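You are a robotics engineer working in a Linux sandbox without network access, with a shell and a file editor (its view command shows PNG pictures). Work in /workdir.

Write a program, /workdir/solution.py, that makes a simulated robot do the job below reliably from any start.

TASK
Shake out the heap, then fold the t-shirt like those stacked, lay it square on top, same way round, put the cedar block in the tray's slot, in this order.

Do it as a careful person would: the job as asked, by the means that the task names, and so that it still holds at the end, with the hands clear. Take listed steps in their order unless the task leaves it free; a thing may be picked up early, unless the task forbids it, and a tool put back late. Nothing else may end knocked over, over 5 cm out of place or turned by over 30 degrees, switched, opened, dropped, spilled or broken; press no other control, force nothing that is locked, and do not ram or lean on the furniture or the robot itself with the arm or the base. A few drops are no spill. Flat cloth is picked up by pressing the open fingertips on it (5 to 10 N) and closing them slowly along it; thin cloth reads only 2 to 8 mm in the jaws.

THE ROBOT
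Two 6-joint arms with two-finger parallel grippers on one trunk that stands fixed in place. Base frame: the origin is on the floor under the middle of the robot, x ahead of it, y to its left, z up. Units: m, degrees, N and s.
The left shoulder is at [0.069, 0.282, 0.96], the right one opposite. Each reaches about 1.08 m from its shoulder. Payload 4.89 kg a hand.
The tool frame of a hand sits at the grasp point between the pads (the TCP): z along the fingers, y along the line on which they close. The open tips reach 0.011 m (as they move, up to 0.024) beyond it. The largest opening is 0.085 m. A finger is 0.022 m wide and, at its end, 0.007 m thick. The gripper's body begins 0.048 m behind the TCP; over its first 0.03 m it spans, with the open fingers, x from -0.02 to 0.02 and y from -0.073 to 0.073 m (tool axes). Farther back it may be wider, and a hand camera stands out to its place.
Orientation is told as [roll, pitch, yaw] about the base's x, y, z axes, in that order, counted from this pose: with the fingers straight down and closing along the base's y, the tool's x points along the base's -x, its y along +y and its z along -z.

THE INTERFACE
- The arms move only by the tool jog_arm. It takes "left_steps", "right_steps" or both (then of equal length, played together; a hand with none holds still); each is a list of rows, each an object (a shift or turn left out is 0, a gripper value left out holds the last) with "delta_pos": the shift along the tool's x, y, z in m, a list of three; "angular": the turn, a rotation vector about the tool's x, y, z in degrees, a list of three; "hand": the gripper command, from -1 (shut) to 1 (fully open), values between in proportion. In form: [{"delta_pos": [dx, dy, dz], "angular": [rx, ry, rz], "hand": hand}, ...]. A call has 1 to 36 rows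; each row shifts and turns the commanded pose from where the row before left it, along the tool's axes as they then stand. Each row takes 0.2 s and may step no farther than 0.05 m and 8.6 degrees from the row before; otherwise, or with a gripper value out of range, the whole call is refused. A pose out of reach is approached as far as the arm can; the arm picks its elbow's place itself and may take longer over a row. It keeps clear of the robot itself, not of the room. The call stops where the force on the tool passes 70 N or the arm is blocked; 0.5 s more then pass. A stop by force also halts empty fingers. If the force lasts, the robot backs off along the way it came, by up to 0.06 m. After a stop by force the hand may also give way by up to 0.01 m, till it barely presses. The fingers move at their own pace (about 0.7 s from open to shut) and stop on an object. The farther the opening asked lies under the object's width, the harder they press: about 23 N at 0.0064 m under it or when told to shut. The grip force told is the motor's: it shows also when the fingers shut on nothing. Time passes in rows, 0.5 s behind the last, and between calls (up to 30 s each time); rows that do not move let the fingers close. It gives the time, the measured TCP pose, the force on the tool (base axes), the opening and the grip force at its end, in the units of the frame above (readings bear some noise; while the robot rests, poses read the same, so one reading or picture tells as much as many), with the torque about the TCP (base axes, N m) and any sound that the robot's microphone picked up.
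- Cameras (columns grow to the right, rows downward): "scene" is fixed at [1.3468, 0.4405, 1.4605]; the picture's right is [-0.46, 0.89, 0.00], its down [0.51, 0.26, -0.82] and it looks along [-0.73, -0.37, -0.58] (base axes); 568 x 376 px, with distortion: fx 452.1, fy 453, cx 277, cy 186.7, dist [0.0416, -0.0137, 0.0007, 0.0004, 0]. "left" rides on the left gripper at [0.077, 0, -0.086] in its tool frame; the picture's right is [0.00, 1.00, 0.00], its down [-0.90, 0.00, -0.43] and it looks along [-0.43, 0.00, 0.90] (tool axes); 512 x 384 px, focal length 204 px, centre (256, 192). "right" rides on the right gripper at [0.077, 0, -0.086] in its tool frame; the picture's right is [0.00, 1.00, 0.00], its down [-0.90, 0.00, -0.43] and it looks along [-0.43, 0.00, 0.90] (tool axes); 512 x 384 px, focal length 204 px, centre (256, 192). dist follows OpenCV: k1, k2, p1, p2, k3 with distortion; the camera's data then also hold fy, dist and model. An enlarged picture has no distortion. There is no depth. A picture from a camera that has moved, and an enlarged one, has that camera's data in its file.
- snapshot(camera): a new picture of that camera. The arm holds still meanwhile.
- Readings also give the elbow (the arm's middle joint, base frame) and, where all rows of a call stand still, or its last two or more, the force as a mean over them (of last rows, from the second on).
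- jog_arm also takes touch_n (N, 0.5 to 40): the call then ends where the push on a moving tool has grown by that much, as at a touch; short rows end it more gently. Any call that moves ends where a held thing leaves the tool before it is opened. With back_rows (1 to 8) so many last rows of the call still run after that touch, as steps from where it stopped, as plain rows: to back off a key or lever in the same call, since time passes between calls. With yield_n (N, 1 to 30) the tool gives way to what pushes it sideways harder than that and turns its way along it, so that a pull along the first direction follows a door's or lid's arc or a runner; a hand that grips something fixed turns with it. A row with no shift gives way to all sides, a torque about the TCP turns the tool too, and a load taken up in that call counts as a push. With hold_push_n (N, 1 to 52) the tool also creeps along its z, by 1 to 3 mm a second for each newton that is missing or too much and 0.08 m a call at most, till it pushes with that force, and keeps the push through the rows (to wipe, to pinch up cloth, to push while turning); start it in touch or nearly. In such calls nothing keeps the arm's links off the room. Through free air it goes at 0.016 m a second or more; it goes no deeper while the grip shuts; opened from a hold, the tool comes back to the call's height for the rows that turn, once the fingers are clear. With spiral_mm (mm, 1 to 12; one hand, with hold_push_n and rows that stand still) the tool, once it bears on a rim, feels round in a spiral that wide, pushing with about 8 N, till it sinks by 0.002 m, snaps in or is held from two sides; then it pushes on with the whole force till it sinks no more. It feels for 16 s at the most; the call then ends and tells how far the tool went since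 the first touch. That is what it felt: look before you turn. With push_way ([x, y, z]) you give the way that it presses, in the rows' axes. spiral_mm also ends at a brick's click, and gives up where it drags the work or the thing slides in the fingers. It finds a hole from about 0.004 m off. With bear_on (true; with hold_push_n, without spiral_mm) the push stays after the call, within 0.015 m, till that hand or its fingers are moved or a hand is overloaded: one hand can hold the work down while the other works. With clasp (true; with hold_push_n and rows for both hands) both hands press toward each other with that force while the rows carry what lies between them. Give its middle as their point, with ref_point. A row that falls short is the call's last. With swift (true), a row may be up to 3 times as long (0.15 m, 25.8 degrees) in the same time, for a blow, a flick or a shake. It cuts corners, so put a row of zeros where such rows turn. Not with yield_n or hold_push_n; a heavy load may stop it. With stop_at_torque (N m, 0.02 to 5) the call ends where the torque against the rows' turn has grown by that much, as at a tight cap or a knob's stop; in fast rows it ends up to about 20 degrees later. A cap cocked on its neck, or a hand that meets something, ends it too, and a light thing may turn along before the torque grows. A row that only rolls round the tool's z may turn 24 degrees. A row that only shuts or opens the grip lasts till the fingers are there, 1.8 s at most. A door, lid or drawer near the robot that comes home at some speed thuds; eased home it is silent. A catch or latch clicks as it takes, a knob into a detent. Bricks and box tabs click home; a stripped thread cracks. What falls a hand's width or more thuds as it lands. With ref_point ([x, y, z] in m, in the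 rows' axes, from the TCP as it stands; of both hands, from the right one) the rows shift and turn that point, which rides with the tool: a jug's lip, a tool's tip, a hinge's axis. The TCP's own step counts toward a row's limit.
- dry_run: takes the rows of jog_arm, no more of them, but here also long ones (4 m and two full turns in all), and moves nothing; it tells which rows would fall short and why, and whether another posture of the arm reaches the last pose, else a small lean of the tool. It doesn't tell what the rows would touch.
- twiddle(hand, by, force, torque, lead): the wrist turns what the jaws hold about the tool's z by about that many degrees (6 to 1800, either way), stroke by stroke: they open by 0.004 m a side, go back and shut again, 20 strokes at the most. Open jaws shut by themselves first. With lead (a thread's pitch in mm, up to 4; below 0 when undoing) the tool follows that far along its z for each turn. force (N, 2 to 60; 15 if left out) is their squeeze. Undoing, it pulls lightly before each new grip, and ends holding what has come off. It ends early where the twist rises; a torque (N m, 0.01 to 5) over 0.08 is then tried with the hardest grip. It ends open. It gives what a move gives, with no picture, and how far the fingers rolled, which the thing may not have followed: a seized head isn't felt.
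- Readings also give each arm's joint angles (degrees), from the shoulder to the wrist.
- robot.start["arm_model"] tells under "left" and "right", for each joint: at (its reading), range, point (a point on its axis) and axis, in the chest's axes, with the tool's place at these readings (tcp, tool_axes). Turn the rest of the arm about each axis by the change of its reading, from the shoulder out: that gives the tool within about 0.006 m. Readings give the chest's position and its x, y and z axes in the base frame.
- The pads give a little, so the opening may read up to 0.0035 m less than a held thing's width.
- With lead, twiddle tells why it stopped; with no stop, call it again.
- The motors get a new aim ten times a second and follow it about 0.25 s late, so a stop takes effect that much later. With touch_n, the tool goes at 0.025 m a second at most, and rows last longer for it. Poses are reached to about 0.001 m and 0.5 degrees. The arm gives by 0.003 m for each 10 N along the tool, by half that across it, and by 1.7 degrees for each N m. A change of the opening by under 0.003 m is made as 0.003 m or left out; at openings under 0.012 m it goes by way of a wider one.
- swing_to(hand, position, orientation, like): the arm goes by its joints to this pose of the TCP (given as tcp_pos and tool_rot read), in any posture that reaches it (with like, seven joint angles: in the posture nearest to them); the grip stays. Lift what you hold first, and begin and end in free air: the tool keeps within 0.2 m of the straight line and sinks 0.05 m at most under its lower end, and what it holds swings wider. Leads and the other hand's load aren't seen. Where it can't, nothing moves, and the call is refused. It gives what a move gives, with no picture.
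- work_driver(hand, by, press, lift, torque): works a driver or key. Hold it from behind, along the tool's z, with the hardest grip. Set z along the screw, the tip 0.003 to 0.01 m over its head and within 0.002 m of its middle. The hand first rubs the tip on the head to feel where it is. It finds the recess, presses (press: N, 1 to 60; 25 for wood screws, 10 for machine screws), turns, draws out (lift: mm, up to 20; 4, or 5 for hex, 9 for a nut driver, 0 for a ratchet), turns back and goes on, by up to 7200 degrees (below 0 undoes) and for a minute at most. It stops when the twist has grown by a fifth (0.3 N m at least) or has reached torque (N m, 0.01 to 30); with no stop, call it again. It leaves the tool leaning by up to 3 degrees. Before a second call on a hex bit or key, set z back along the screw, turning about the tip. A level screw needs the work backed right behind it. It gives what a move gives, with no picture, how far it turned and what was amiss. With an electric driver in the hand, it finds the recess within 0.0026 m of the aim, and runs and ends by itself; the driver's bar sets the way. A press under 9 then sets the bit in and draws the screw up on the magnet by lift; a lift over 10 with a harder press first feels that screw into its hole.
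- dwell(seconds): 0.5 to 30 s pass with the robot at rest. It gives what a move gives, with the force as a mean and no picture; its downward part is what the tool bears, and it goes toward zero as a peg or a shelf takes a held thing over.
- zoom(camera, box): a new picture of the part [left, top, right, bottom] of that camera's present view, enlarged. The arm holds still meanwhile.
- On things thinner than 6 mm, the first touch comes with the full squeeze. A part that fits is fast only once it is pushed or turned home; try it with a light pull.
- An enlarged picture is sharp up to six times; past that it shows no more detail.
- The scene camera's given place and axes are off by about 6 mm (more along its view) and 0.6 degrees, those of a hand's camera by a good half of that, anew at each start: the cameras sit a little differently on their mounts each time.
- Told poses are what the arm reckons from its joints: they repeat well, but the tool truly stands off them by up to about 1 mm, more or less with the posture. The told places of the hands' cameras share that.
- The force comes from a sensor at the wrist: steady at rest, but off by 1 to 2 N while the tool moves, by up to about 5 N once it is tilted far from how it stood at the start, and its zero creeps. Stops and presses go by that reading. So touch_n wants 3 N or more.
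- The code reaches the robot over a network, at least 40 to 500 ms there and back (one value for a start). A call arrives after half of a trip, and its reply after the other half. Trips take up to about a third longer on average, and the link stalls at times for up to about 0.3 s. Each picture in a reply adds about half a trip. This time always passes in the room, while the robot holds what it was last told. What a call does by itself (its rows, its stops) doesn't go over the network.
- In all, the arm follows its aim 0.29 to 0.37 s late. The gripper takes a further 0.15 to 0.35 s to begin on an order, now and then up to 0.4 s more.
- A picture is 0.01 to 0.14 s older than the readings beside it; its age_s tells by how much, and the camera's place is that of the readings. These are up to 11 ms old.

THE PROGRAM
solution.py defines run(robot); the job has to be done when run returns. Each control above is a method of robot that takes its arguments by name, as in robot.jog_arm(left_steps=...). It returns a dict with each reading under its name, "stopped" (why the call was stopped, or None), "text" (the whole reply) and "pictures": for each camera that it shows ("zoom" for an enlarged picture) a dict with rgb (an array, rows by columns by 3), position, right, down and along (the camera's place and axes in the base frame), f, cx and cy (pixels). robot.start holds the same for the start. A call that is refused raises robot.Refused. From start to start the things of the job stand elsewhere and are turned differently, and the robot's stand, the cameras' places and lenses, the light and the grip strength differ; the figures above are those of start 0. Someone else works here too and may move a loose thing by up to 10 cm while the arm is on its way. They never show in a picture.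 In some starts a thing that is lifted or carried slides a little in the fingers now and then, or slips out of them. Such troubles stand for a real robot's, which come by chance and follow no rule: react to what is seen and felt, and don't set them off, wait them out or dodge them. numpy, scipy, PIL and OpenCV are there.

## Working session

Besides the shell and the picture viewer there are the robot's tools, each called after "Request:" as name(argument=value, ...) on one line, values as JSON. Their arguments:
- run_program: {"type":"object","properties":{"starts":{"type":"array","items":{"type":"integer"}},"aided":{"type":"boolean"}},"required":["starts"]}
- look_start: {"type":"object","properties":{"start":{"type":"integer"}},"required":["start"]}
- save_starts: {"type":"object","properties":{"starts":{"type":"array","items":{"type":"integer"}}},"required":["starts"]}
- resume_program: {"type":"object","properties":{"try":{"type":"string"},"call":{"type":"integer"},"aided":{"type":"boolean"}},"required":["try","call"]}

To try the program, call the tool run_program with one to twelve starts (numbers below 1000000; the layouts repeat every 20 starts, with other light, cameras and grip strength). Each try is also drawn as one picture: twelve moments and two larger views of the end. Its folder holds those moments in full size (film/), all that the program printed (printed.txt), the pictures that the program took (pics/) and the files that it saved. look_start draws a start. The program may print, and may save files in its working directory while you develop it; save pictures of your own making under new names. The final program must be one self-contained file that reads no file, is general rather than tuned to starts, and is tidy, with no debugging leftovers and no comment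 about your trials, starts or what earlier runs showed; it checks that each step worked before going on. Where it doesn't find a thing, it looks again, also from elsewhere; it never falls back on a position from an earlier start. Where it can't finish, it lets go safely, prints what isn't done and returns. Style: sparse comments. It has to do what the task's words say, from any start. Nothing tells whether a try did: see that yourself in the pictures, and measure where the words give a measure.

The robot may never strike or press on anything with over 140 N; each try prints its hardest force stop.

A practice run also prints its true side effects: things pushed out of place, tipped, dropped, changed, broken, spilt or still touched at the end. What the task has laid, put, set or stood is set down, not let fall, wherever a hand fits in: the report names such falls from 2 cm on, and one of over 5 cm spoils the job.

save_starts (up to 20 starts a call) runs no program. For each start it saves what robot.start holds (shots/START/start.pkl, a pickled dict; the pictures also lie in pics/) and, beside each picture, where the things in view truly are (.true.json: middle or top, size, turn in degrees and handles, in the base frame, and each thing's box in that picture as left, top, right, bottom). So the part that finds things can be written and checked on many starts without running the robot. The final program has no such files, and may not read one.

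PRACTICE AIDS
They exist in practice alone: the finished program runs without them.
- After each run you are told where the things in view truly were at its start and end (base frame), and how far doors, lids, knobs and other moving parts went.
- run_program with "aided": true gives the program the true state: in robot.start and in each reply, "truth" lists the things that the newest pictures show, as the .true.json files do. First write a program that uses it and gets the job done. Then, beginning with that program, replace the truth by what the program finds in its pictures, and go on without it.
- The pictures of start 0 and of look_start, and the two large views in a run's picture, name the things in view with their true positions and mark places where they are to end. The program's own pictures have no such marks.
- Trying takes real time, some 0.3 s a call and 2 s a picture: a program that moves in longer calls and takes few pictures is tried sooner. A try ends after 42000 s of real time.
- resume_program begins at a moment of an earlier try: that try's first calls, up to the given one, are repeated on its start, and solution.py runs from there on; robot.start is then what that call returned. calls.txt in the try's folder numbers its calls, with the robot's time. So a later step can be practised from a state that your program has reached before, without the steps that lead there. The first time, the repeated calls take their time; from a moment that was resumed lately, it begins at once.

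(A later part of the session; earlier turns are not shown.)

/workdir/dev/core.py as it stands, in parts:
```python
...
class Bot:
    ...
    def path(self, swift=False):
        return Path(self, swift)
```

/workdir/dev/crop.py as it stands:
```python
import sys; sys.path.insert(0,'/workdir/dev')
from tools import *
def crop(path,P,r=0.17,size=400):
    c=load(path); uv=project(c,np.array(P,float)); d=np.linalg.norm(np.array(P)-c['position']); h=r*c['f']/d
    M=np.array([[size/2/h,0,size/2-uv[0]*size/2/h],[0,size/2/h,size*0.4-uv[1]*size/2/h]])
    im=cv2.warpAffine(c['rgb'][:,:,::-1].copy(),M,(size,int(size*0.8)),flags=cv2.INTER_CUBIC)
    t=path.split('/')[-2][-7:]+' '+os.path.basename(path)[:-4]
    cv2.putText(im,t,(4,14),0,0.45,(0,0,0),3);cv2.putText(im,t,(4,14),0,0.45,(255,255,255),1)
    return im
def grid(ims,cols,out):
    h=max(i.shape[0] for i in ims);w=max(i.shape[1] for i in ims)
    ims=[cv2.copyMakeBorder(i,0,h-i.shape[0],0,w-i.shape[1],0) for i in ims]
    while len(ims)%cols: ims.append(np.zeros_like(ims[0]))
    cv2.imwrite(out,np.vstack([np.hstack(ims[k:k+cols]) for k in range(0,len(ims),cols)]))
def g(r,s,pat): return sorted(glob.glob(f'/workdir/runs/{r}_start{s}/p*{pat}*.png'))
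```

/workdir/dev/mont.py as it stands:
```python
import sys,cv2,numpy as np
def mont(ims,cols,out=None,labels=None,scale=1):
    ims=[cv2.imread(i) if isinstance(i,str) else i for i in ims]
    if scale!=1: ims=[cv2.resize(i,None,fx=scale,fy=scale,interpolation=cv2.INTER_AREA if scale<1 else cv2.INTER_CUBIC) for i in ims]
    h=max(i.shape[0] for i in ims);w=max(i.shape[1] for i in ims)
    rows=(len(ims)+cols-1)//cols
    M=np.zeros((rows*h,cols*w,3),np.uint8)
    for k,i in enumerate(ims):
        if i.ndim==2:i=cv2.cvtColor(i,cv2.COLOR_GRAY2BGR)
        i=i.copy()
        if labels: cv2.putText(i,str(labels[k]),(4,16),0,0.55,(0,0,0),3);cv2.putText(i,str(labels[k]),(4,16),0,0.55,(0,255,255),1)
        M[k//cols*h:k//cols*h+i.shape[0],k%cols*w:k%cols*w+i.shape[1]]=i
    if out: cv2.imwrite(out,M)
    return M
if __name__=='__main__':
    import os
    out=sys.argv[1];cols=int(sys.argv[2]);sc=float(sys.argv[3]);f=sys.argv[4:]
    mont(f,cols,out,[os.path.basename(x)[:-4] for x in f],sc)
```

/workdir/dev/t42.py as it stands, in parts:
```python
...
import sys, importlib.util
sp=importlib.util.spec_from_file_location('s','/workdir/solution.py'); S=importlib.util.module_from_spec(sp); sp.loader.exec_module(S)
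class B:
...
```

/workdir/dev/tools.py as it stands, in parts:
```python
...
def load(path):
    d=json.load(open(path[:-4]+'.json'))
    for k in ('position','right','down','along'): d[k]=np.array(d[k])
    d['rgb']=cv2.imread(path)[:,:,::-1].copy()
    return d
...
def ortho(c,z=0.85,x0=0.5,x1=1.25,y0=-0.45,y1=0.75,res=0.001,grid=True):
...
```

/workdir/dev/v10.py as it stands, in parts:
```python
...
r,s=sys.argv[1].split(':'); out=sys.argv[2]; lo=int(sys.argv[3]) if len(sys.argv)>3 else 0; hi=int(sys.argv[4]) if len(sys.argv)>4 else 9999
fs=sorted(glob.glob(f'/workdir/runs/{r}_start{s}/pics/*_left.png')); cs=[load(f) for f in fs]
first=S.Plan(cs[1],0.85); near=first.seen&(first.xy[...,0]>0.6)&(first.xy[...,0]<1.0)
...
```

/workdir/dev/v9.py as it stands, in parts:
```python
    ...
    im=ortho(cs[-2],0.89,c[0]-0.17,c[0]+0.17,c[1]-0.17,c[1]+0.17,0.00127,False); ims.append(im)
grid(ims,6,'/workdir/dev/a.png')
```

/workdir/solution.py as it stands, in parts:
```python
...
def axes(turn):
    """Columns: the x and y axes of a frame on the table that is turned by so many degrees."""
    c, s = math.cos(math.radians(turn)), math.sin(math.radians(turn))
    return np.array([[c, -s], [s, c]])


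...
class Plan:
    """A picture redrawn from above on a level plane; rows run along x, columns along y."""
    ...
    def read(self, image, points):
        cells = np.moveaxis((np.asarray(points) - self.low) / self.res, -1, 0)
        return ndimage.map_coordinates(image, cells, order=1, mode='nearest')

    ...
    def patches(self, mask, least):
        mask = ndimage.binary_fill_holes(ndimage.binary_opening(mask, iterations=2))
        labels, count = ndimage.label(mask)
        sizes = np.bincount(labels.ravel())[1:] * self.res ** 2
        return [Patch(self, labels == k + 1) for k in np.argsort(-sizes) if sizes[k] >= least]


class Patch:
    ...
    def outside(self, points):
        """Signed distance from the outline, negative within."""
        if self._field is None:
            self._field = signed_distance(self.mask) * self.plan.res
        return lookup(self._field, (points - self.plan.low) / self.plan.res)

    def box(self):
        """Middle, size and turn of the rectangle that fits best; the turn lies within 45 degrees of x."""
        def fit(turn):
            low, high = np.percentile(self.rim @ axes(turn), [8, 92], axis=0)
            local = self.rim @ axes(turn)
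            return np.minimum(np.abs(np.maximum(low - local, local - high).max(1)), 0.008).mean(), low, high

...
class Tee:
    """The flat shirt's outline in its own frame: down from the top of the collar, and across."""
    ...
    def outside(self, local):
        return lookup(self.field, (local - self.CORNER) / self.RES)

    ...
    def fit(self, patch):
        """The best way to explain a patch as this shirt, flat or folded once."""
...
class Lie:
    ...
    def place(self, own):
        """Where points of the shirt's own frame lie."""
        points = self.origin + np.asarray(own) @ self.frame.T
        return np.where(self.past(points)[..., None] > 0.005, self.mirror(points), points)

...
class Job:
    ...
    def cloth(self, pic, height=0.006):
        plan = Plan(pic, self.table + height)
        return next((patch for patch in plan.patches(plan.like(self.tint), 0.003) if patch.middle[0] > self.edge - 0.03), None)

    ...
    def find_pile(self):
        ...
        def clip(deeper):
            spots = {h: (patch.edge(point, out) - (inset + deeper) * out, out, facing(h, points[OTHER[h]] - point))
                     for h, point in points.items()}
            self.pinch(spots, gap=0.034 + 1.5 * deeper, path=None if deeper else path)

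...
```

```bash
cd /workdir/dev && cat tools.py | head -60; cat > v11.py <<'E'
from crop import *
import sys, importlib.util
sp=importlib.util.spec_from_file_location('s','/workdir/solution.py'); S=importlib.util.module_from_spec(sp); sp.loader.exec_module(S)
tee=S.Tee(); ims=[]
for a in sys.argv[1:]:
    r,s=a.split(':'); fs=sorted(glob.glob(f'/workdir/runs/{r}_start{s}/pics/*_left.png')); cs=[load(f) for f in fs]
    first=S.Plan(cs[1],0.85); near=first.seen&(first.xy[...,0]>0.6)&(first.xy[...,0]<1.0)
    th=first.patches(near&(np.linalg.norm(first.tint,axis=-1)>0.3),0.012); heap=min(th[:3],key=lambda t:abs(t.middle[1]))
    job=S.Job(None); job.tint=heap.tint
    post=[i for i,c in enumerate(cs) if np.linalg.norm(c['position']-cs[1]['position'])<0.01]
    ar=[(job.cloth(cs[i]).area if job.cloth(cs[i]) else 0) for i in post]
    big=[n for n,x in enumerate(ar) if x>0.105]
    n=big[-1]; lie=tee.fit(job.cloth(cs[post[n]]))
    ks=[i for i in range(2,len(cs)) if abs(cs[i]['position'][1]-cs[i-1]['position'][1]-0.26)<0.025 and cs[i]['position'][2]<1.27 and cs[i-1]['position'][2]<1.27]
    k=ks[-1]-1
    sel=[post[n]]
    for m in range(n+1,len(post)):
        if abs(ar[m]-ar[post.index(sel[-1])])>0.008 and len(sel)<4: sel.append(post[m])
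    res=0.00155
    for i in sel:
        x0,x1,y0,y1=0.57,1.04,-0.185,0.285
        im=ortho(cs[i],0.857,x0,x1,y0,y1,res,False)
        def px(q): return np.int32(np.c_[(y1-q[:,1])/res,(x1-q[:,0])/res])
        if i==sel[0]: cv2.polylines(im,[px(lie.place(tee.OUTLINE))],True,(255,0,0),1)
        cv2.polylines(im,[px(lie.place(np.array([(-0.02,0),(0.4,0)])))],False,(0,0,255),1)
        cv2.putText(im,s,(4,16),0,0.55,(255,0,0),2); ims.append(im)
    ims+= [np.zeros_like(im)]*(4-len(sel))
    P=(cs[k]['position'][0]+0.035,cs[k]['position'][1]-0.003); h=0.15
    ims.append(ortho(cs[k],0.932,P[0]-h,P[0]+h,P[1]-h,P[1]+h,0.001,False))
grid(ims,5,'/workdir/dev/a.png')
E
python3 v11.py 025:5004 024:2015 025:4506 024:3100
```

```text
import json,pickle,glob,os,sys
import numpy as np,cv2
from scipy.spatial.transform import Rotation as Rot
sys.path.insert(0,'/workdir/dev')
from mont import mont
R0=np.diag([-1.,1,-1])
def rpy(r=0,p=0,y=0): return Rot.from_euler('xyz',[r,p,y],degrees=True).as_matrix()@R0
def load(path):
    d=json.load(open(path[:-4]+'.json'))
    for k in ('position','right','down','along'): d[k]=np.array(d[k])
    d['rgb']=cv2.imread(path)[:,:,::-1].copy()
    return d
def project(c,P):
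    Q=np.asarray(P,float)-c['position']
    z=Q@c['along'];x=Q@c['right']/z;y=Q@c['down']/z
    if c.get('dist') is not None:
        k1,k2,p1,p2,k3=c['dist'];r2=x*x+y*y;g=1+k1*r2+k2*r2**2+k3*r2**3
        x,y=x*g+2*p1*x*y+p2*(r2+2*x*x),y*g+p1*(r2+2*y*y)+2*p2*x*y
    return np.stack([c['cx']+c['f']*x,c['cy']+c.get('fy',c['f'])*y],-1)
def ortho(c,z=0.85,x0=0.5,x1=1.25,y0=-0.45,y1=0.75,res=0.001,grid=True):
    X,Y=np.meshgrid(np.arange(x1,x0,-res),np.arange(y1,y0,-res),indexing='ij')
    uv=project(c,np.stack([X,Y,np.full_like(X,z)],-1)).astype(np.float32)
    im=cv2.remap(c['rgb'],uv[...,0]-0.5,uv[...,1]-0.5,cv2.INTER_LINEAR)[:,:,::-1].copy()
    if grid:
        for x in np.arange(np.ceil(x0*10)/10,x1,0.1):
            v=int(round((x1-x)/res));im[v:v+1,::4]=(255,0,0);cv2.putText(im,'%.1f'%x,(2,v-2),0,0.4,(255,0,0),1)
        for y in np.arange(np.ceil(y0*10)/10,y1,0.1):
            u=int(round((y1-y)/res));im[::4,u:u+1]=(255,0,0);cv2.putText(im,'%.1f'%y,(u+2,im.shape[0]-4),0,0.4,(255,0,0),1)
    return im
M=pickle.load(open('/workdir/shots/0/start.pkl','rb'))['arm_model']
class Arm:
    def __init__(s,h):
        m=M[h];k=[0,1,3,4,5,6]
        s.at=np.array(m['at'])[k];s.rng=np.array(m['range'])[k];s.pt=np.array(m['point'])[k]+[0,0,0.96];s.ax=np.array(m['axis'])[k]
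        s.ax/=np.linalg.norm(s.ax,axis=1)[:,None]
        s.tcp=np.array(m['tcp'])+[0,0,0.96];s.R=np.array(m['tool_axes']).T
    def fk(s,q):
        R=np.eye(3);t=np.zeros(3);pts=[];axs=[]
        for i in range(6):
            p=R@s.pt[i]+t;a=R@s.ax[i];pts.append(p);axs.append(a)
            D=Rot.from_rotvec(a*np.radians(q[i]-s.at[i])).as_matrix()
            R=D@R;t=D@(t-p)+p
        return R@s.tcp+t,R@s.R,np.array(pts),np.array(axs)
    def ik(s,p,R,q=None,it=60):
        q=(s.at if q is None else np.array(q,float)).copy()
        for _ in range(it):
            p0,R1,pts,axs=s.fk(q)
            e=np.r_[p-p0,0.3*Rot.from_matrix(R@R1.T).as_rotvec()]
            if np.linalg.norm(e)<1e-4:break
            J=np.r_[np.cross(axs,p0-pts).T,0.3*axs.T]
            d=np.degrees(J.T@np.linalg.solve(J@J.T+1e-4*np.eye(6),e))
            d*=min(1,12/np.abs(d).max())
            q=np.clip(q+d,s.rng[:,0],s.rng[:,1])
        return q,np.linalg.norm(e)
```

View /workdir/dev/a.png

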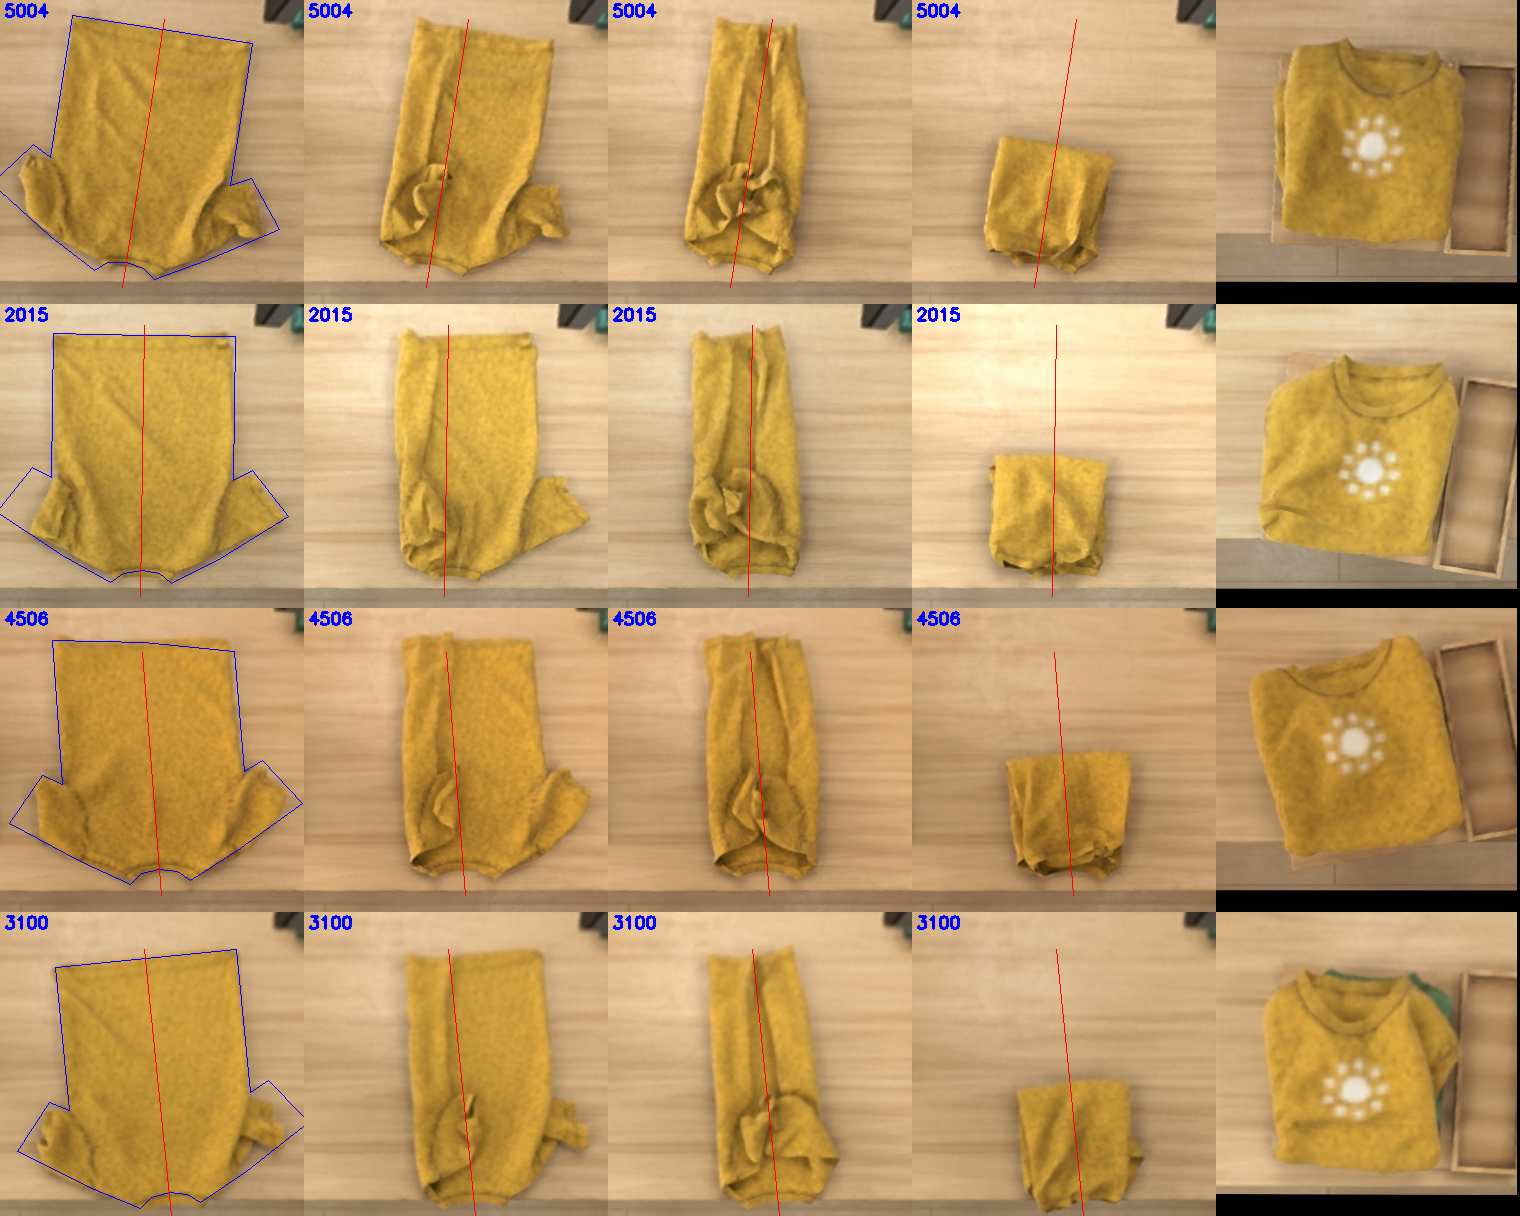

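```bash
cd /workdir/dev && cat > t43.py <<'E'
from crop import *
import sys, importlib.util, itertools, time
sp=importlib.util.spec_from_file_location('s','/workdir/solution.py'); S=importlib.util.module_from_spec(sp); sp.loader.exec_module(S)
import pickle
data=[]
for d in sorted(glob.glob('/workdir/runs/02[1-9]_*')):
    fs=sorted(glob.glob(d+'/pics/*_left.png')); cs=[load(f) for f in fs]
    ks=[i for i in range(2,len(cs)) if abs(cs[i]['position'][1]-cs[i-1]['position'][1]-0.26)<0.025 and cs[i]['position'][2]<1.27 and cs[i-1]['position'][2]<1.27 and cs[i]['position'][1]>0.5]
    if not ks: continue
    first=S.Plan(cs[1],0.85); near=first.seen&(first.xy[...,0]>0.6)&(first.xy[...,0]<1.0)
    th=first.patches(near&(np.linalg.norm(first.tint,axis=-1)>0.3),0.012)
    if len(th)<2: continue
    heap=min(th[:3],key=lambda t:abs(t.middle[1])); pile=next(t for t in th if t is not heap)
    for k in ks:
        j=max(i for i in range(k-1) if cs[i]['position'][2]<1.27 and cs[i]['position'][1]>0.25)
        job=S.Job(None); job.tint,job.pile_tint,job.pile_top,job.pile=heap.tint,pile.tint,0.919,(np.zeros(2),0)
        job.hover=lambda *a:cs[j]
        try: job.find_pile()
        except Exception as e: print(d,e); continue
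        data.append(dict(name=d.split('/')[-1].replace('_start',':'),tint=heap.tint,pile_tint=pile.tint,pile=job.pile,size=job.pile_size,right=cs[k-2],above=cs[k-1],left=cs[k],before=cs[j]))
pickle.dump(data,open('stacks.pkl','wb')); print(len(data),[x['name'] for x in data])
E
python3 t43.py
```

```text
45 ['022:1041', '022:1041', '022:1042', '022:1042', '022:1043', '022:1044', '022:1045', '022:1046', '023:2000', '023:2001', '023:2002', '023:2003', '023:2004', '023:2005', '023:2006', '023:2007', '023:2008', '023:2009', '023:2010', '023:2011', '024:2012', '024:2013', '024:2014', '024:2015', '024:2016', '024:2017', '024:2018', '024:2019', '024:3100', '024:3207', '024:3313', '024:3313', '024:3418', '025:4013', '025:4119', '025:4215', '025:4300', '025:4402', '025:4506', '025:4607', '025:4711', '025:4809', '025:4912', '025:5004', '025:5117']
```

```bash
cd /workdir/dev && cat > t44.py <<'E'
from crop import *
import sys, importlib.util, itertools, time, pickle
from scipy import ndimage
sp=importlib.util.spec_from_file_location('s','/workdir/solution.py'); S=importlib.util.module_from_spec(sp); sp.loader.exec_module(S)
data=pickle.load(open('stacks.pkl','rb'))
def find_collar(plan, top, turn):
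    """The dark seam round the collar, below this point of the outline: its lowest point and how clearly it shows."""
    dark=np.clip(cv2.GaussianBlur(plan.light,(0,0),3)-cv2.GaussianBlur(plan.light,(0,0),1),-0.03,0.03)
    angle=np.radians(np.linspace(-65,65,27))
    lows=top+np.array(list(itertools.product(np.arange(-0.07,-0.019,0.001),np.arange(-0.05,0.051,0.001))))@S.axes(turn).T
    best=[]
    for depth,half,tilt in itertools.product((0.03,0.04,0.05,0.06),(0.046,0.05,0.054,0.058),range(-12,13,4)):
        seam=np.c_[depth*(1-np.cos(angle)),half*np.sin(angle)]@S.axes(turn+tilt).T
        sc=plan.read(dark,lows[:,None]+seam).mean(1)
        best.append((sc.max(),lows[sc.argmax()],seam,depth,half,tilt))
    return max(best,key=lambda b:b[0])
ims=[]
for D in data:
    job=S.Job(None); job.tint=D['tint']; middle,turn=D['pile']
    a=job.cloth(D['above'],0.081); m,size,t=a.box()
    plan=S.Plan(D['above'],0.931,m-0.16,m+0.16,0.001)
    top=m+S.axes(t)[:,0]*size[0]/2
    t0=time.time(); sc,low,seam,depth,half,tilt=find_collar(plan,top,t); dt=time.time()-t0
    mid=low+(seam[0]+seam[-1])/2
    own=(a.rim-m)@S.axes(t)
    corners=m+(np.array([(1,1),(1,-1),(-1,1),(-1,-1)])*size/2)@S.axes(t).T
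    print(D['name'],'score %.3f'%sc,'own',np.round(((mid-top)@S.axes(t))[1]*1000),'pile',np.round(((mid-middle)@S.axes(turn))[1]*1000),'low',np.round(((low-top)@S.axes(t))[0]*1000),depth,half,tilt,'turn %.1f'%(t-turn),'fill %.2f'%(a.area/size.prod()),'corners',np.round(a.outside(corners)*1000),'size',np.round(size*1000),'%.1fs'%dt)
    res=0.0014; h=0.125
    im=ortho(D['above'],0.931,m[0]-h,m[0]+h,m[1]-h,m[1]+h,res,False)
    for q in low+seam[::2]: cv2.circle(im,(int((m[1]+h-q[1])/res),int((m[0]+h-q[0])/res)),1,(255,0,0),-1)
    cv2.putText(im,D['name'],(4,172),0,0.45,(255,0,0),1); ims.append(im)
grid(ims,9,'a.png')
E
python3 t44.py
```

```text
022:1041 score 0.030 own -13.0 pile -9.0 low -42.0 0.03 0.046 8 turn 5.0 fill 0.96 corners [ 9. 12.  9. 19.] size [191. 176.] 0.7s
022:1041 score 0.026 own 13.0 pile 11.0 low -34.0 0.04 0.046 -12 turn 0.0 fill 0.95 corners [17. 20.  9. 11.] size [196. 177.] 0.7s
022:1042 score 0.027 own 11.0 pile 14.0 low -58.0 0.06 0.054 12 turn 1.5 fill 0.92 corners [15. 28. 19. 19.] size [188. 196.] 0.7s
022:1042 score 0.022 own 6.0 pile 11.0 low -49.0 0.06 0.054 -4 turn 3.0 fill 0.96 corners [10. 17. 15.  6.] size [187. 164.] 0.9s
022:1043 score 0.027 own -1.0 pile -10.0 low -38.0 0.04 0.046 -4 turn -4.0 fill 0.96 corners [15. 10.  7.  5.] size [195. 170.] 0.8s
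022:1044 score 0.029 own 0.0 pile -12.0 low -50.0 0.06 0.058 12 turn -0.5 fill 0.94 corners [13. 15. 15. 22.] size [189. 194.] 0.7s
022:1045 score 0.029 own 2.0 pile 3.0 low -47.0 0.06 0.058 0 turn 2.0 fill 0.97 corners [ 9.  5.  6. 15.] size [190. 174.] 0.7s
022:1046 score 0.028 own -13.0 pile -23.0 low -41.0 0.05 0.05 12 turn -4.0 fill 0.94 corners [12. 16. 22. 10.] size [191. 180.] 0.7s
023:2000 score 0.028 own -14.0 pile -18.0 low -55.0 0.05 0.05 4 turn 0.5 fill 0.96 corners [13. 16. 15. 12.] size [191. 173.] 0.7s
023:2001 score 0.027 own 5.0 pile 7.0 low -49.0 0.04 0.046 -8 turn 3.5 fill 0.95 corners [ 8. 10. 15. 11.] size [187. 164.] 0.7s
023:2002 score 0.029 own 10.0 pile 3.0 low -42.0 0.03 0.046 -4 turn -3.0 fill 0.95 corners [13. 22.  7. 22.] size [203. 182.] 0.7s
023:2003 score 0.029 own -4.0 pile 5.0 low -54.0 0.04 0.046 4 turn 3.5 fill 0.94 corners [10. 16. 21.  9.] size [191. 183.] 0.8s
023:2004 score 0.027 own 8.0 pile 8.0 low -56.0 0.05 0.046 -4 turn -1.0 fill 0.95 corners [15. 20. 19. 12.] size [191. 187.] 0.7s
023:2005 score 0.028 own -2.0 pile 6.0 low -54.0 0.03 0.046 -12 turn 4.5 fill 0.96 corners [17. 13. 13.  7.] size [191. 169.] 0.7s
023:2006 score 0.029 own -19.0 pile -29.0 low -45.0 0.06 0.058 4 turn -3.5 fill 0.96 corners [17. 17. 17. 12.] size [191. 178.] 0.7s
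023:2007 score 0.028 own -1.0 pile 3.0 low -45.0 0.04 0.05 -4 turn 1.5 fill 0.97 corners [12. 13.  9.  7.] size [190. 173.] 0.8s
023:2008 score 0.025 own 1.0 pile 1.0 low -47.0 0.04 0.046 8 turn -1.0 fill 0.96 corners [ 7. 13. 14.  5.] size [184. 180.] 0.8s
023:2009 score 0.027 own 3.0 pile 7.0 low -53.0 0.06 0.054 -8 turn 1.5 fill 0.95 corners [11. 22. 13. 10.] size [196. 190.] 0.8s
023:2010 score 0.027 own -4.0 pile -1.0 low -43.0 0.06 0.058 0 turn 2.5 fill 0.97 corners [ 6.  7. 10. 13.] size [185. 168.] 0.7s
023:2011 score 0.027 own -10.0 pile -11.0 low -50.0 0.04 0.046 0 turn -2.5 fill 0.95 corners [22.  5. 17. 13.] size [192. 196.] 0.7s
024:2012 score 0.026 own 8.0 pile 12.0 low -41.0 0.05 0.054 -4 turn -2.0 fill 0.97 corners [16.  9. 12.  9.] size [208. 191.] 0.7s
024:2013 score 0.028 own 1.0 pile -7.0 low -51.0 0.06 0.054 -4 turn 0.5 fill 0.93 corners [ 3. 20. 20. 23.] size [196. 197.] 0.7s
024:2014 score 0.027 own 5.0 pile 15.0 low -43.0 0.06 0.058 -4 turn 4.0 fill 0.96 corners [12.  9. 10. 12.] size [189. 169.] 0.7s
024:2015 score 0.028 own -24.0 pile -17.0 low -53.0 0.03 0.046 8 turn 3.5 fill 0.93 corners [32. 13. 15. 13.] size [190. 186.] 0.8s
024:2016 score 0.027 own 11.0 pile 12.0 low -45.0 0.06 0.054 -12 turn 2.5 fill 0.96 corners [10. 10. 13. 14.] size [191. 168.] 0.8s
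024:2017 score 0.027 own 8.0 pile 11.0 low -42.0 0.06 0.058 -12 turn 2.0 fill 0.95 corners [ 7. 10. 13.  9.] size [185. 167.] 0.7s
024:2018 score 0.029 own 11.0 pile 15.0 low -54.0 0.04 0.046 -4 turn 2.0 fill 0.96 corners [10. 15. 10. 12.] size [191. 185.] 0.7s
024:2019 score 0.028 own 13.0 pile 13.0 low -48.0 0.04 0.046 4 turn 3.0 fill 0.96 corners [15. 10.  7. 13.] size [186. 173.] 0.7s
024:3100 score 0.028 own 17.0 pile 22.0 low -56.0 0.05 0.05 -4 turn -3.5 fill 0.92 corners [18. 26. 21. 11.] size [190. 184.] 0.7s
024:3207 score 0.027 own 11.0 pile 13.0 low -45.0 0.05 0.05 -12 turn 1.0 fill 0.97 corners [10.  7.  7. 15.] size [188. 180.] 0.7s
024:3313 score 0.021 own 2.0 pile 6.0 low -20.0 0.04 0.046 0 turn 4.0 fill 0.95 corners [19. 11. 16. 16.] size [191. 201.] 0.7s
024:3313 score 0.029 own -1.0 pile 4.0 low -27.0 0.04 0.046 12 turn 4.0 fill 0.93 corners [ 5. 20. 17. 26.] size [186. 207.] 0.7s
024:3418 score 0.029 own -2.0 pile -9.0 low -43.0 0.03 0.046 4 turn -2.5 fill 0.97 corners [17. 10.  9. 13.] size [197. 182.] 0.7s
025:4013 score 0.023 own -8.0 pile -13.0 low -55.0 0.06 0.046 -12 turn 3.0 fill 0.93 corners [ 6. 21. 11. 19.] size [195. 188.] 0.8s
025:4119 score 0.026 own -2.0 pile -10.0 low -38.0 0.03 0.046 12 turn -0.5 fill 0.96 corners [12. 12.  5. 12.] size [187. 165.] 0.7s
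025:4215 score 0.028 own 6.0 pile 4.0 low -45.0 0.05 0.054 -8 turn 1.5 fill 0.94 corners [ 7.  9. 12. 20.] size [190. 181.] 0.7s
025:4300 score 0.029 own 3.0 pile -3.0 low -54.0 0.04 0.05 12 turn -4.5 fill 0.95 corners [15. 13. 17. 11.] size [187. 185.] 0.8s
025:4402 score 0.029 own -2.0 pile -5.0 low -51.0 0.06 0.058 0 turn 3.0 fill 0.96 corners [ 5. 15.  7. 19.] size [186. 167.] 0.7s
025:4506 score 0.028 own -0.0 pile 7.0 low -37.0 0.06 0.058 8 turn 1.5 fill 0.96 corners [ 7. 14. 13.  9.] size [195. 189.] 0.7s
025:4607 score 0.029 own -15.0 pile -18.0 low -39.0 0.03 0.046 8 turn -2.5 fill 0.96 corners [15.  7.  6. 12.] size [191. 165.] 0.7s
025:4711 score 0.028 own -19.0 pile -23.0 low -39.0 0.03 0.05 12 turn 1.0 fill 0.94 corners [ 9.  9. 13. 21.] size [192. 184.] 0.7s
025:4809 score 0.025 own 5.0 pile 13.0 low -47.0 0.04 0.046 -12 turn 4.0 fill 0.94 corners [ 6. 13. 15. 16.] size [198. 187.] 0.7s
025:4912 score 0.029 own -6.0 pile 3.0 low -50.0 0.06 0.058 8 turn 5.0 fill 0.94 corners [ 5. 14. 18. 19.] size [198. 193.] 0.7s
025:5004 score 0.028 own -7.0 pile -14.0 low -42.0 0.04 0.046 -12 turn -2.5 fill 0.95 corners [15. 17. 17. 12.] size [190. 183.] 0.7s
025:5117 score 0.028 own 6.0 pile 1.0 low -39.0 0.05 0.054 -12 turn -1.0 fill 0.96 corners [10.  6.  8. 12.] size [190. 176.] 0.8s
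```

View /workdir/dev/a.png

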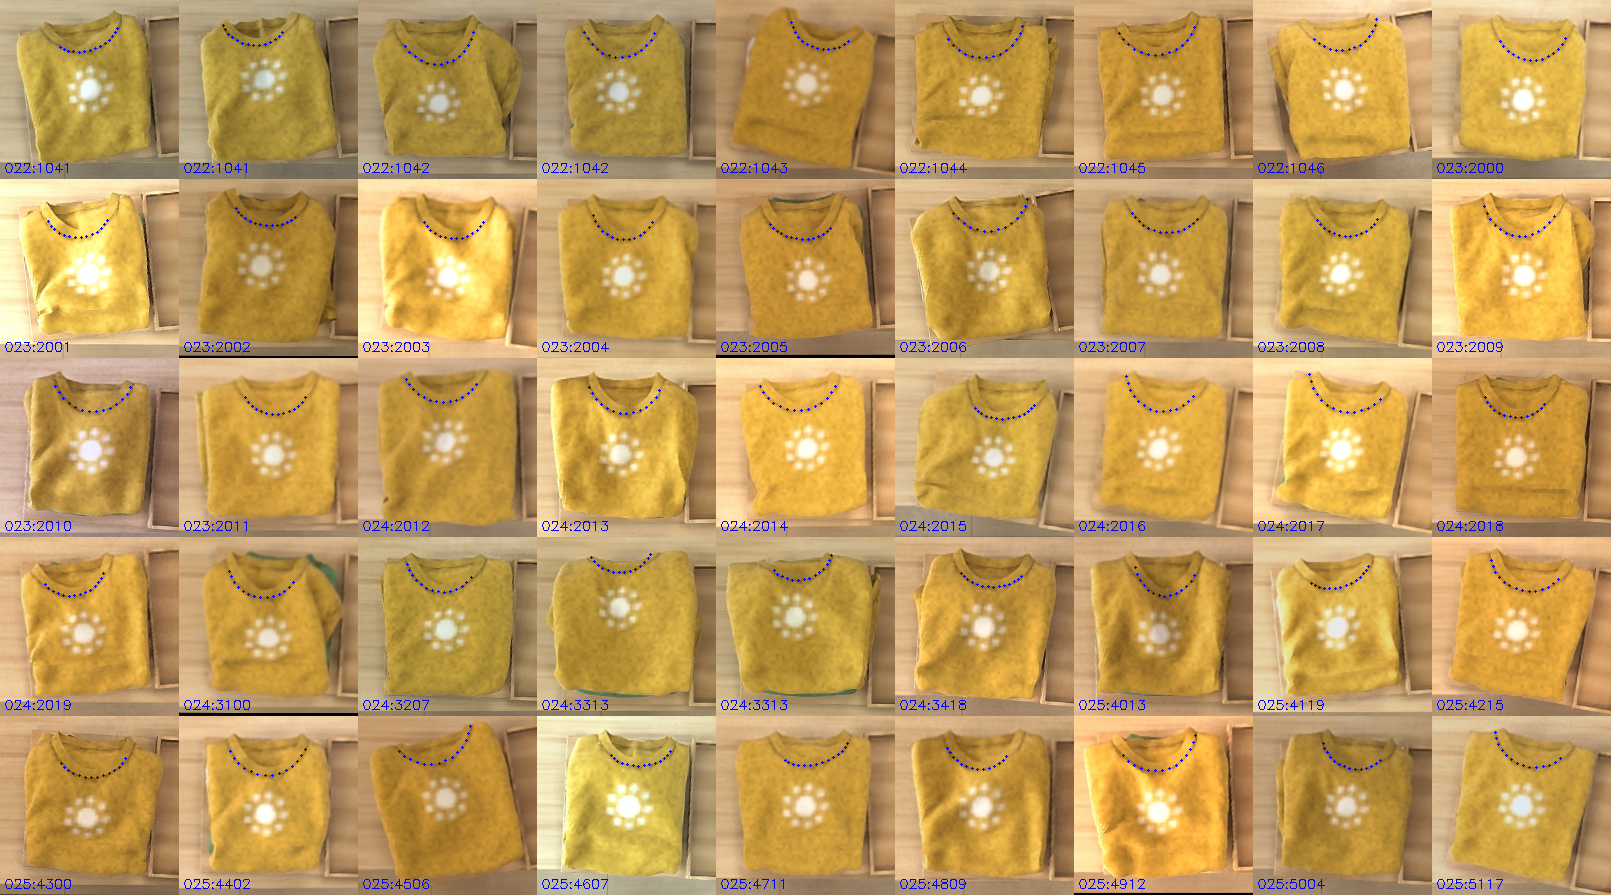

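```bash
cd /workdir/dev && cat > t45.py <<'E'
from crop import *
import sys, importlib.util, itertools, time, pickle
from scipy import ndimage
sp=importlib.util.spec_from_file_location('s','/workdir/solution.py'); S=importlib.util.module_from_spec(sp); sp.loader.exec_module(S)
data=pickle.load(open('stacks.pkl','rb'))
def find_collar(plan, top, turn):
    dark=np.clip(cv2.GaussianBlur(plan.light,(0,0),3)-cv2.GaussianBlur(plan.light,(0,0),1),-0.03,0.04)
    angle=np.radians(np.linspace(-80,80,33))
    mids=top+np.array(list(itertools.product(np.arange(-0.016,0.0161,0.002),np.arange(-0.05,0.051,0.002))))@S.axes(turn).T
    best=[]
    for depth,half,tilt in itertools.product(np.arange(0.03,0.066,0.003),np.arange(0.048,0.065,0.004),range(-9,10,3)):
        seam=np.c_[-depth*np.cos(angle),half*np.sin(angle)]@S.axes(turn+tilt).T
        sc=plan.read(dark,mids[:,None]+seam).mean(1)
        best.append((sc.max(),mids[sc.argmax()],seam,round(depth,3),round(half,3),tilt))
    return max(best,key=lambda b:b[0])
ims=[]
for D in data:
    job=S.Job(None); job.tint=D['tint']; middle,turn=D['pile']
    a=job.cloth(D['above'],0.081); m,size,t=a.box()
    plan=S.Plan(D['above'],0.931,m-0.16,m+0.16,0.001)
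    top=m+S.axes(t)[:,0]*size[0]/2
    t0=time.time(); sc,mid,seam,depth,half,tilt=find_collar(plan,top,t); dt=time.time()-t0
    wrong=find_collar(plan,2*m-top,t+180)[0]
    own=(a.rim-m)@S.axes(t)
    corners=m+(np.array([(1,1),(1,-1),(-1,1),(-1,-1)])*size/2)@S.axes(t).T
    low=mid+seam[16]; c=(mid+low)/2
    print(D['name'],'score %.3f (%.3f)'%(sc,wrong),'own',np.round(((c-top)@S.axes(t))[1]*1000),'pile',np.round(((c-middle)@S.axes(turn))[1]*1000),'low',np.round(((low-top)@S.axes(t))[0]*1000),depth,half,tilt,'turn %.1f'%(t-turn),'fill %.2f'%(a.area/size.prod()),'corners',np.round(a.outside(corners)*1000),'size',np.round(size*1000),'%.1fs'%dt)
    res=0.0014; h=0.125
    im=ortho(D['above'],0.931,m[0]-h,m[0]+h,m[1]-h,m[1]+h,res,False)
    for q in mid+seam[::4]: cv2.circle(im,(int((m[1]+h-q[1])/res),int((m[0]+h-q[0])/res)),1,(255,0,0),-1)
    cv2.putText(im,D['name'],(4,172),0,0.45,(255,0,0),1); ims.append(im)
grid(ims,9,'a.png')
E
python3 t45.py
```

```text
022:1041 score 0.035 (0.017) own -5.0 pile -1.0 low -42.0 0.048 0.056 -3 turn 5.0 fill 0.96 corners [ 9. 12.  9. 19.] size [191. 176.] 0.6s
022:1041 score 0.029 (0.010) own 1.0 pile -1.0 low -35.0 0.039 0.048 9 turn 0.0 fill 0.95 corners [17. 20.  9. 11.] size [196. 177.] 0.6s
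022:1042 score 0.031 (0.017) own 13.0 pile 15.0 low -59.0 0.066 0.056 9 turn 1.5 fill 0.92 corners [15. 28. 19. 19.] size [188. 196.] 0.6s
022:1042 score 0.027 (0.015) own 7.0 pile 12.0 low -47.0 0.057 0.056 -6 turn 3.0 fill 0.96 corners [10. 17. 15.  6.] size [187. 164.] 0.6s
022:1043 score 0.032 (0.015) own 0.0 pile -9.0 low -37.0 0.045 0.052 -6 turn -4.0 fill 0.96 corners [15. 10.  7.  5.] size [195. 170.] 0.6s
022:1044 score 0.037 (0.016) own 1.0 pile -11.0 low -51.0 0.057 0.056 6 turn -0.5 fill 0.94 corners [13. 15. 15. 22.] size [189. 194.] 0.6s
022:1045 score 0.034 (0.015) own -3.0 pile -2.0 low -46.0 0.063 0.06 9 turn 2.0 fill 0.97 corners [ 9.  5.  6. 15.] size [190. 174.] 0.6s
022:1046 score 0.033 (0.014) own -13.0 pile -22.0 low -41.0 0.039 0.048 9 turn -4.0 fill 0.94 corners [12. 16. 22. 10.] size [191. 180.] 0.6s
023:2000 score 0.033 (0.015) own -12.0 pile -16.0 low -54.0 0.06 0.056 0 turn 0.5 fill 0.96 corners [13. 16. 15. 12.] size [191. 173.] 0.6s
023:2001 score 0.027 (0.017) own 2.0 pile 4.0 low -50.0 0.066 0.056 -3 turn 3.5 fill 0.95 corners [ 8. 10. 15. 11.] size [187. 164.] 0.6s
023:2002 score 0.034 (0.013) own 7.0 pile -1.0 low -42.0 0.048 0.056 3 turn -3.0 fill 0.95 corners [13. 22.  7. 22.] size [203. 182.] 0.6s
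023:2003 score 0.036 (0.020) own -4.0 pile 7.0 low -54.0 0.066 0.056 3 turn 3.5 fill 0.94 corners [10. 16. 21.  9.] size [191. 183.] 0.6s
023:2004 score 0.029 (0.014) own 6.0 pile 6.0 low -54.0 0.066 0.056 0 turn -1.0 fill 0.95 corners [15. 20. 19. 12.] size [191. 187.] 0.6s
023:2005 score 0.034 (0.015) own -11.0 pile -2.0 low -56.0 0.063 0.056 9 turn 4.5 fill 0.96 corners [17. 13. 13.  7.] size [191. 169.] 0.6s
023:2006 score 0.036 (0.014) own -13.0 pile -23.0 low -45.0 0.051 0.056 -6 turn -3.5 fill 0.96 corners [17. 17. 17. 12.] size [191. 178.] 0.5s
023:2007 score 0.032 (0.017) own -7.0 pile -3.0 low -45.0 0.051 0.056 6 turn 1.5 fill 0.97 corners [12. 13.  9.  7.] size [190. 173.] 0.6s
023:2008 score 0.027 (0.020) own 3.0 pile 2.0 low -47.0 0.057 0.056 6 turn -1.0 fill 0.96 corners [ 7. 13. 14.  5.] size [184. 180.] 0.6s
023:2009 score 0.030 (0.017) own 0.0 pile 4.0 low -54.0 0.066 0.056 0 turn 1.5 fill 0.95 corners [11. 22. 13. 10.] size [196. 190.] 0.6s
023:2010 score 0.031 (0.023) own -1.0 pile 2.0 low -43.0 0.057 0.056 -6 turn 2.5 fill 0.97 corners [ 6.  7. 10. 13.] size [185. 168.] 0.6s
023:2011 score 0.033 (0.014) own -14.0 pile -16.0 low -48.0 0.057 0.056 9 turn -2.5 fill 0.95 corners [22.  5. 17. 13.] size [192. 196.] 0.8s
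024:2012 score 0.026 (0.015) own 11.0 pile 15.0 low -41.0 0.039 0.048 -9 turn -2.0 fill 0.97 corners [16.  9. 12.  9.] size [208. 191.] 0.6s
024:2013 score 0.032 (0.019) own 1.0 pile -6.0 low -51.0 0.063 0.056 -6 turn 0.5 fill 0.93 corners [ 3. 20. 20. 23.] size [196. 197.] 0.6s
024:2014 score 0.033 (0.014) own -1.0 pile 9.0 low -42.0 0.048 0.056 6 turn 4.0 fill 0.96 corners [12.  9. 10. 12.] size [189. 169.] 0.6s
024:2015 score 0.030 (0.015) own -25.0 pile -18.0 low -53.0 0.039 0.052 9 turn 3.5 fill 0.93 corners [32. 13. 15. 13.] size [190. 186.] 0.6s
024:2016 score 0.029 (0.014) own 11.0 pile 12.0 low -45.0 0.039 0.048 -9 turn 2.5 fill 0.96 corners [10. 10. 13. 14.] size [191. 168.] 0.6s
024:2017 score 0.033 (0.018) own 1.0 pile 4.0 low -42.0 0.048 0.056 3 turn 2.0 fill 0.95 corners [ 7. 10. 13.  9.] size [185. 167.] 0.6s
024:2018 score 0.035 (0.020) own 13.0 pile 17.0 low -53.0 0.06 0.056 -9 turn 2.0 fill 0.96 corners [10. 15. 10. 12.] size [191. 185.] 0.6s
024:2019 score 0.029 (0.018) own 11.0 pile 12.0 low -46.0 0.063 0.06 9 turn 3.0 fill 0.96 corners [15. 10.  7. 13.] size [186. 173.] 0.6s
024:3100 score 0.030 (0.016) own 17.0 pile 22.0 low -56.0 0.042 0.048 -3 turn -3.5 fill 0.92 corners [18. 26. 21. 11.] size [190. 184.] 0.6s
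024:3207 score 0.029 (0.017) own 10.0 pile 12.0 low -45.0 0.048 0.052 -9 turn 1.0 fill 0.97 corners [10.  7.  7. 15.] size [188. 180.] 0.6s
024:3313 score 0.026 (0.012) own -3.0 pile 1.0 low -18.0 0.03 0.048 3 turn 4.0 fill 0.95 corners [19. 11. 16. 16.] size [191. 201.] 0.6s
024:3313 score 0.033 (0.013) own 6.0 pile 11.0 low -28.0 0.036 0.048 0 turn 4.0 fill 0.93 corners [ 5. 20. 17. 26.] size [186. 207.] 0.6s
024:3418 score 0.037 (0.016) own -6.0 pile -13.0 low -42.0 0.045 0.056 9 turn -2.5 fill 0.97 corners [17. 10.  9. 13.] size [197. 182.] 0.6s
025:4013 score 0.027 (0.016) own -9.0 pile -13.0 low -56.0 0.066 0.048 -6 turn 3.0 fill 0.93 corners [ 6. 21. 11. 19.] size [195. 188.] 0.6s
025:4119 score 0.030 (0.015) own 5.0 pile -3.0 low -40.0 0.048 0.056 3 turn -0.5 fill 0.96 corners [12. 12.  5. 12.] size [187. 165.] 0.5s
025:4215 score 0.034 (0.016) own -4.0 pile -6.0 low -44.0 0.057 0.06 9 turn 1.5 fill 0.94 corners [ 7.  9. 12. 20.] size [190. 181.] 0.6s
025:4300 score 0.038 (0.020) own 8.0 pile 2.0 low -56.0 0.066 0.06 3 turn -4.5 fill 0.95 corners [15. 13. 17. 11.] size [187. 185.] 0.7s
025:4402 score 0.038 (0.019) own -2.0 pile -5.0 low -51.0 0.057 0.056 0 turn 3.0 fill 0.96 corners [ 5. 15.  7. 19.] size [186. 167.] 0.6s
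025:4506 score 0.033 (0.011) own 9.0 pile 15.0 low -37.0 0.033 0.048 -9 turn 1.5 fill 0.96 corners [ 7. 14. 13.  9.] size [195. 189.] 0.5s
025:4607 score 0.035 (0.016) own -14.0 pile -17.0 low -40.0 0.03 0.048 6 turn -2.5 fill 0.96 corners [15.  7.  6. 12.] size [191. 165.] 0.6s
025:4711 score 0.035 (0.013) own -14.0 pile -17.0 low -41.0 0.045 0.056 6 turn 1.0 fill 0.94 corners [ 9.  9. 13. 21.] size [192. 184.] 0.6s
025:4809 score 0.026 (0.015) own -14.0 pile -6.0 low -39.0 0.045 0.048 0 turn 4.0 fill 0.94 corners [ 6. 13. 15. 16.] size [198. 187.] 0.6s
025:4912 score 0.034 (0.016) own -9.0 pile -1.0 low -49.0 0.042 0.052 9 turn 5.0 fill 0.94 corners [ 5. 14. 18. 19.] size [198. 193.] 0.6s
025:5004 score 0.033 (0.014) own -13.0 pile -20.0 low -43.0 0.051 0.052 -3 turn -2.5 fill 0.95 corners [15. 17. 17. 12.] size [190. 183.] 0.6s
025:5117 score 0.036 (0.013) own -7.0 pile -12.0 low -39.0 0.039 0.052 9 turn -1.0 fill 0.96 corners [10.  6.  8. 12.] size [190. 176.] 0.6s
```

View /workdir/dev/a.png

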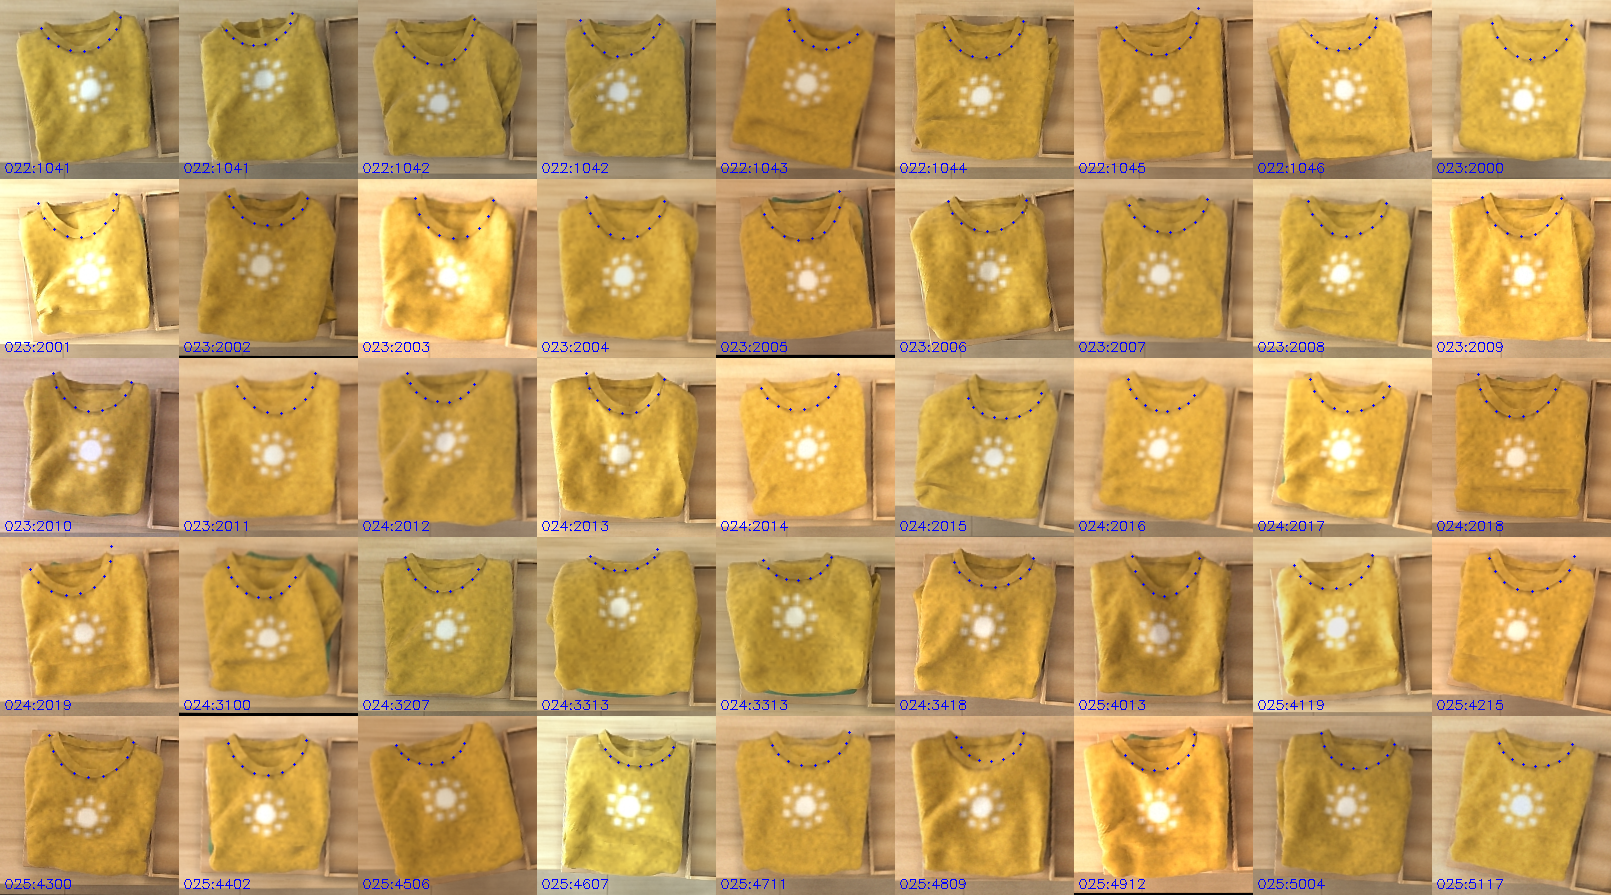

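```bash
cd /workdir/runs; for s in 4711 4300 4013 4506; do echo == $s; cat 025_start$s/printed.txt; done; cd ../dev; cat > v12.py <<'E'
from crop import *
import sys
r,s=sys.argv[1].split(':'); fs=sorted(glob.glob(f'/workdir/runs/{r}_start{s}/pics/*_left.png')); cs=[load(f) for f in fs]
ims=[]
for f,c in zip(fs,cs):
    if np.linalg.norm(c['position']-cs[1]['position'])<0.01:
        im=ortho(c,0.856,0.52,1.1,-0.32,0.5,0.0031,False); cv2.putText(im,os.path.basename(f)[:3],(4,16),0,0.5,(255,0,0),2); ims.append(im)
grid(ims[:30],6,'a.png')
E
python3 v12.py 025:4711
```

```text
== 4711
Gripping again: a hand got no good hold of the cloth
Gripping again: a hand got no good hold of the cloth
Spreading the t-shirt again: a hand got no good hold of the cloth
Gripping again: a hand got no good hold of the cloth
Gripping again: a hand got no good hold of the cloth
Spreading the t-shirt again: a hand got no good hold of the cloth
Spreading the t-shirt again: a point is out of reach
Spreading the t-shirt again: a point is out of reach
The t-shirt is on the pile and the cedar block in the slot.
== 4300
Gripping again: a hand got no good hold of the cloth
Gripping again: a hand got no good hold of the cloth
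The t-shirt is on the pile and the cedar block in the slot.
== 4013
Gripping again: a hand got no good hold of the cloth
The t-shirt is on the pile and the cedar block in the slot.
== 4506
Spreading the t-shirt again: a point is out of reach
The t-shirt is on the pile and the cedar block in the slot.
```

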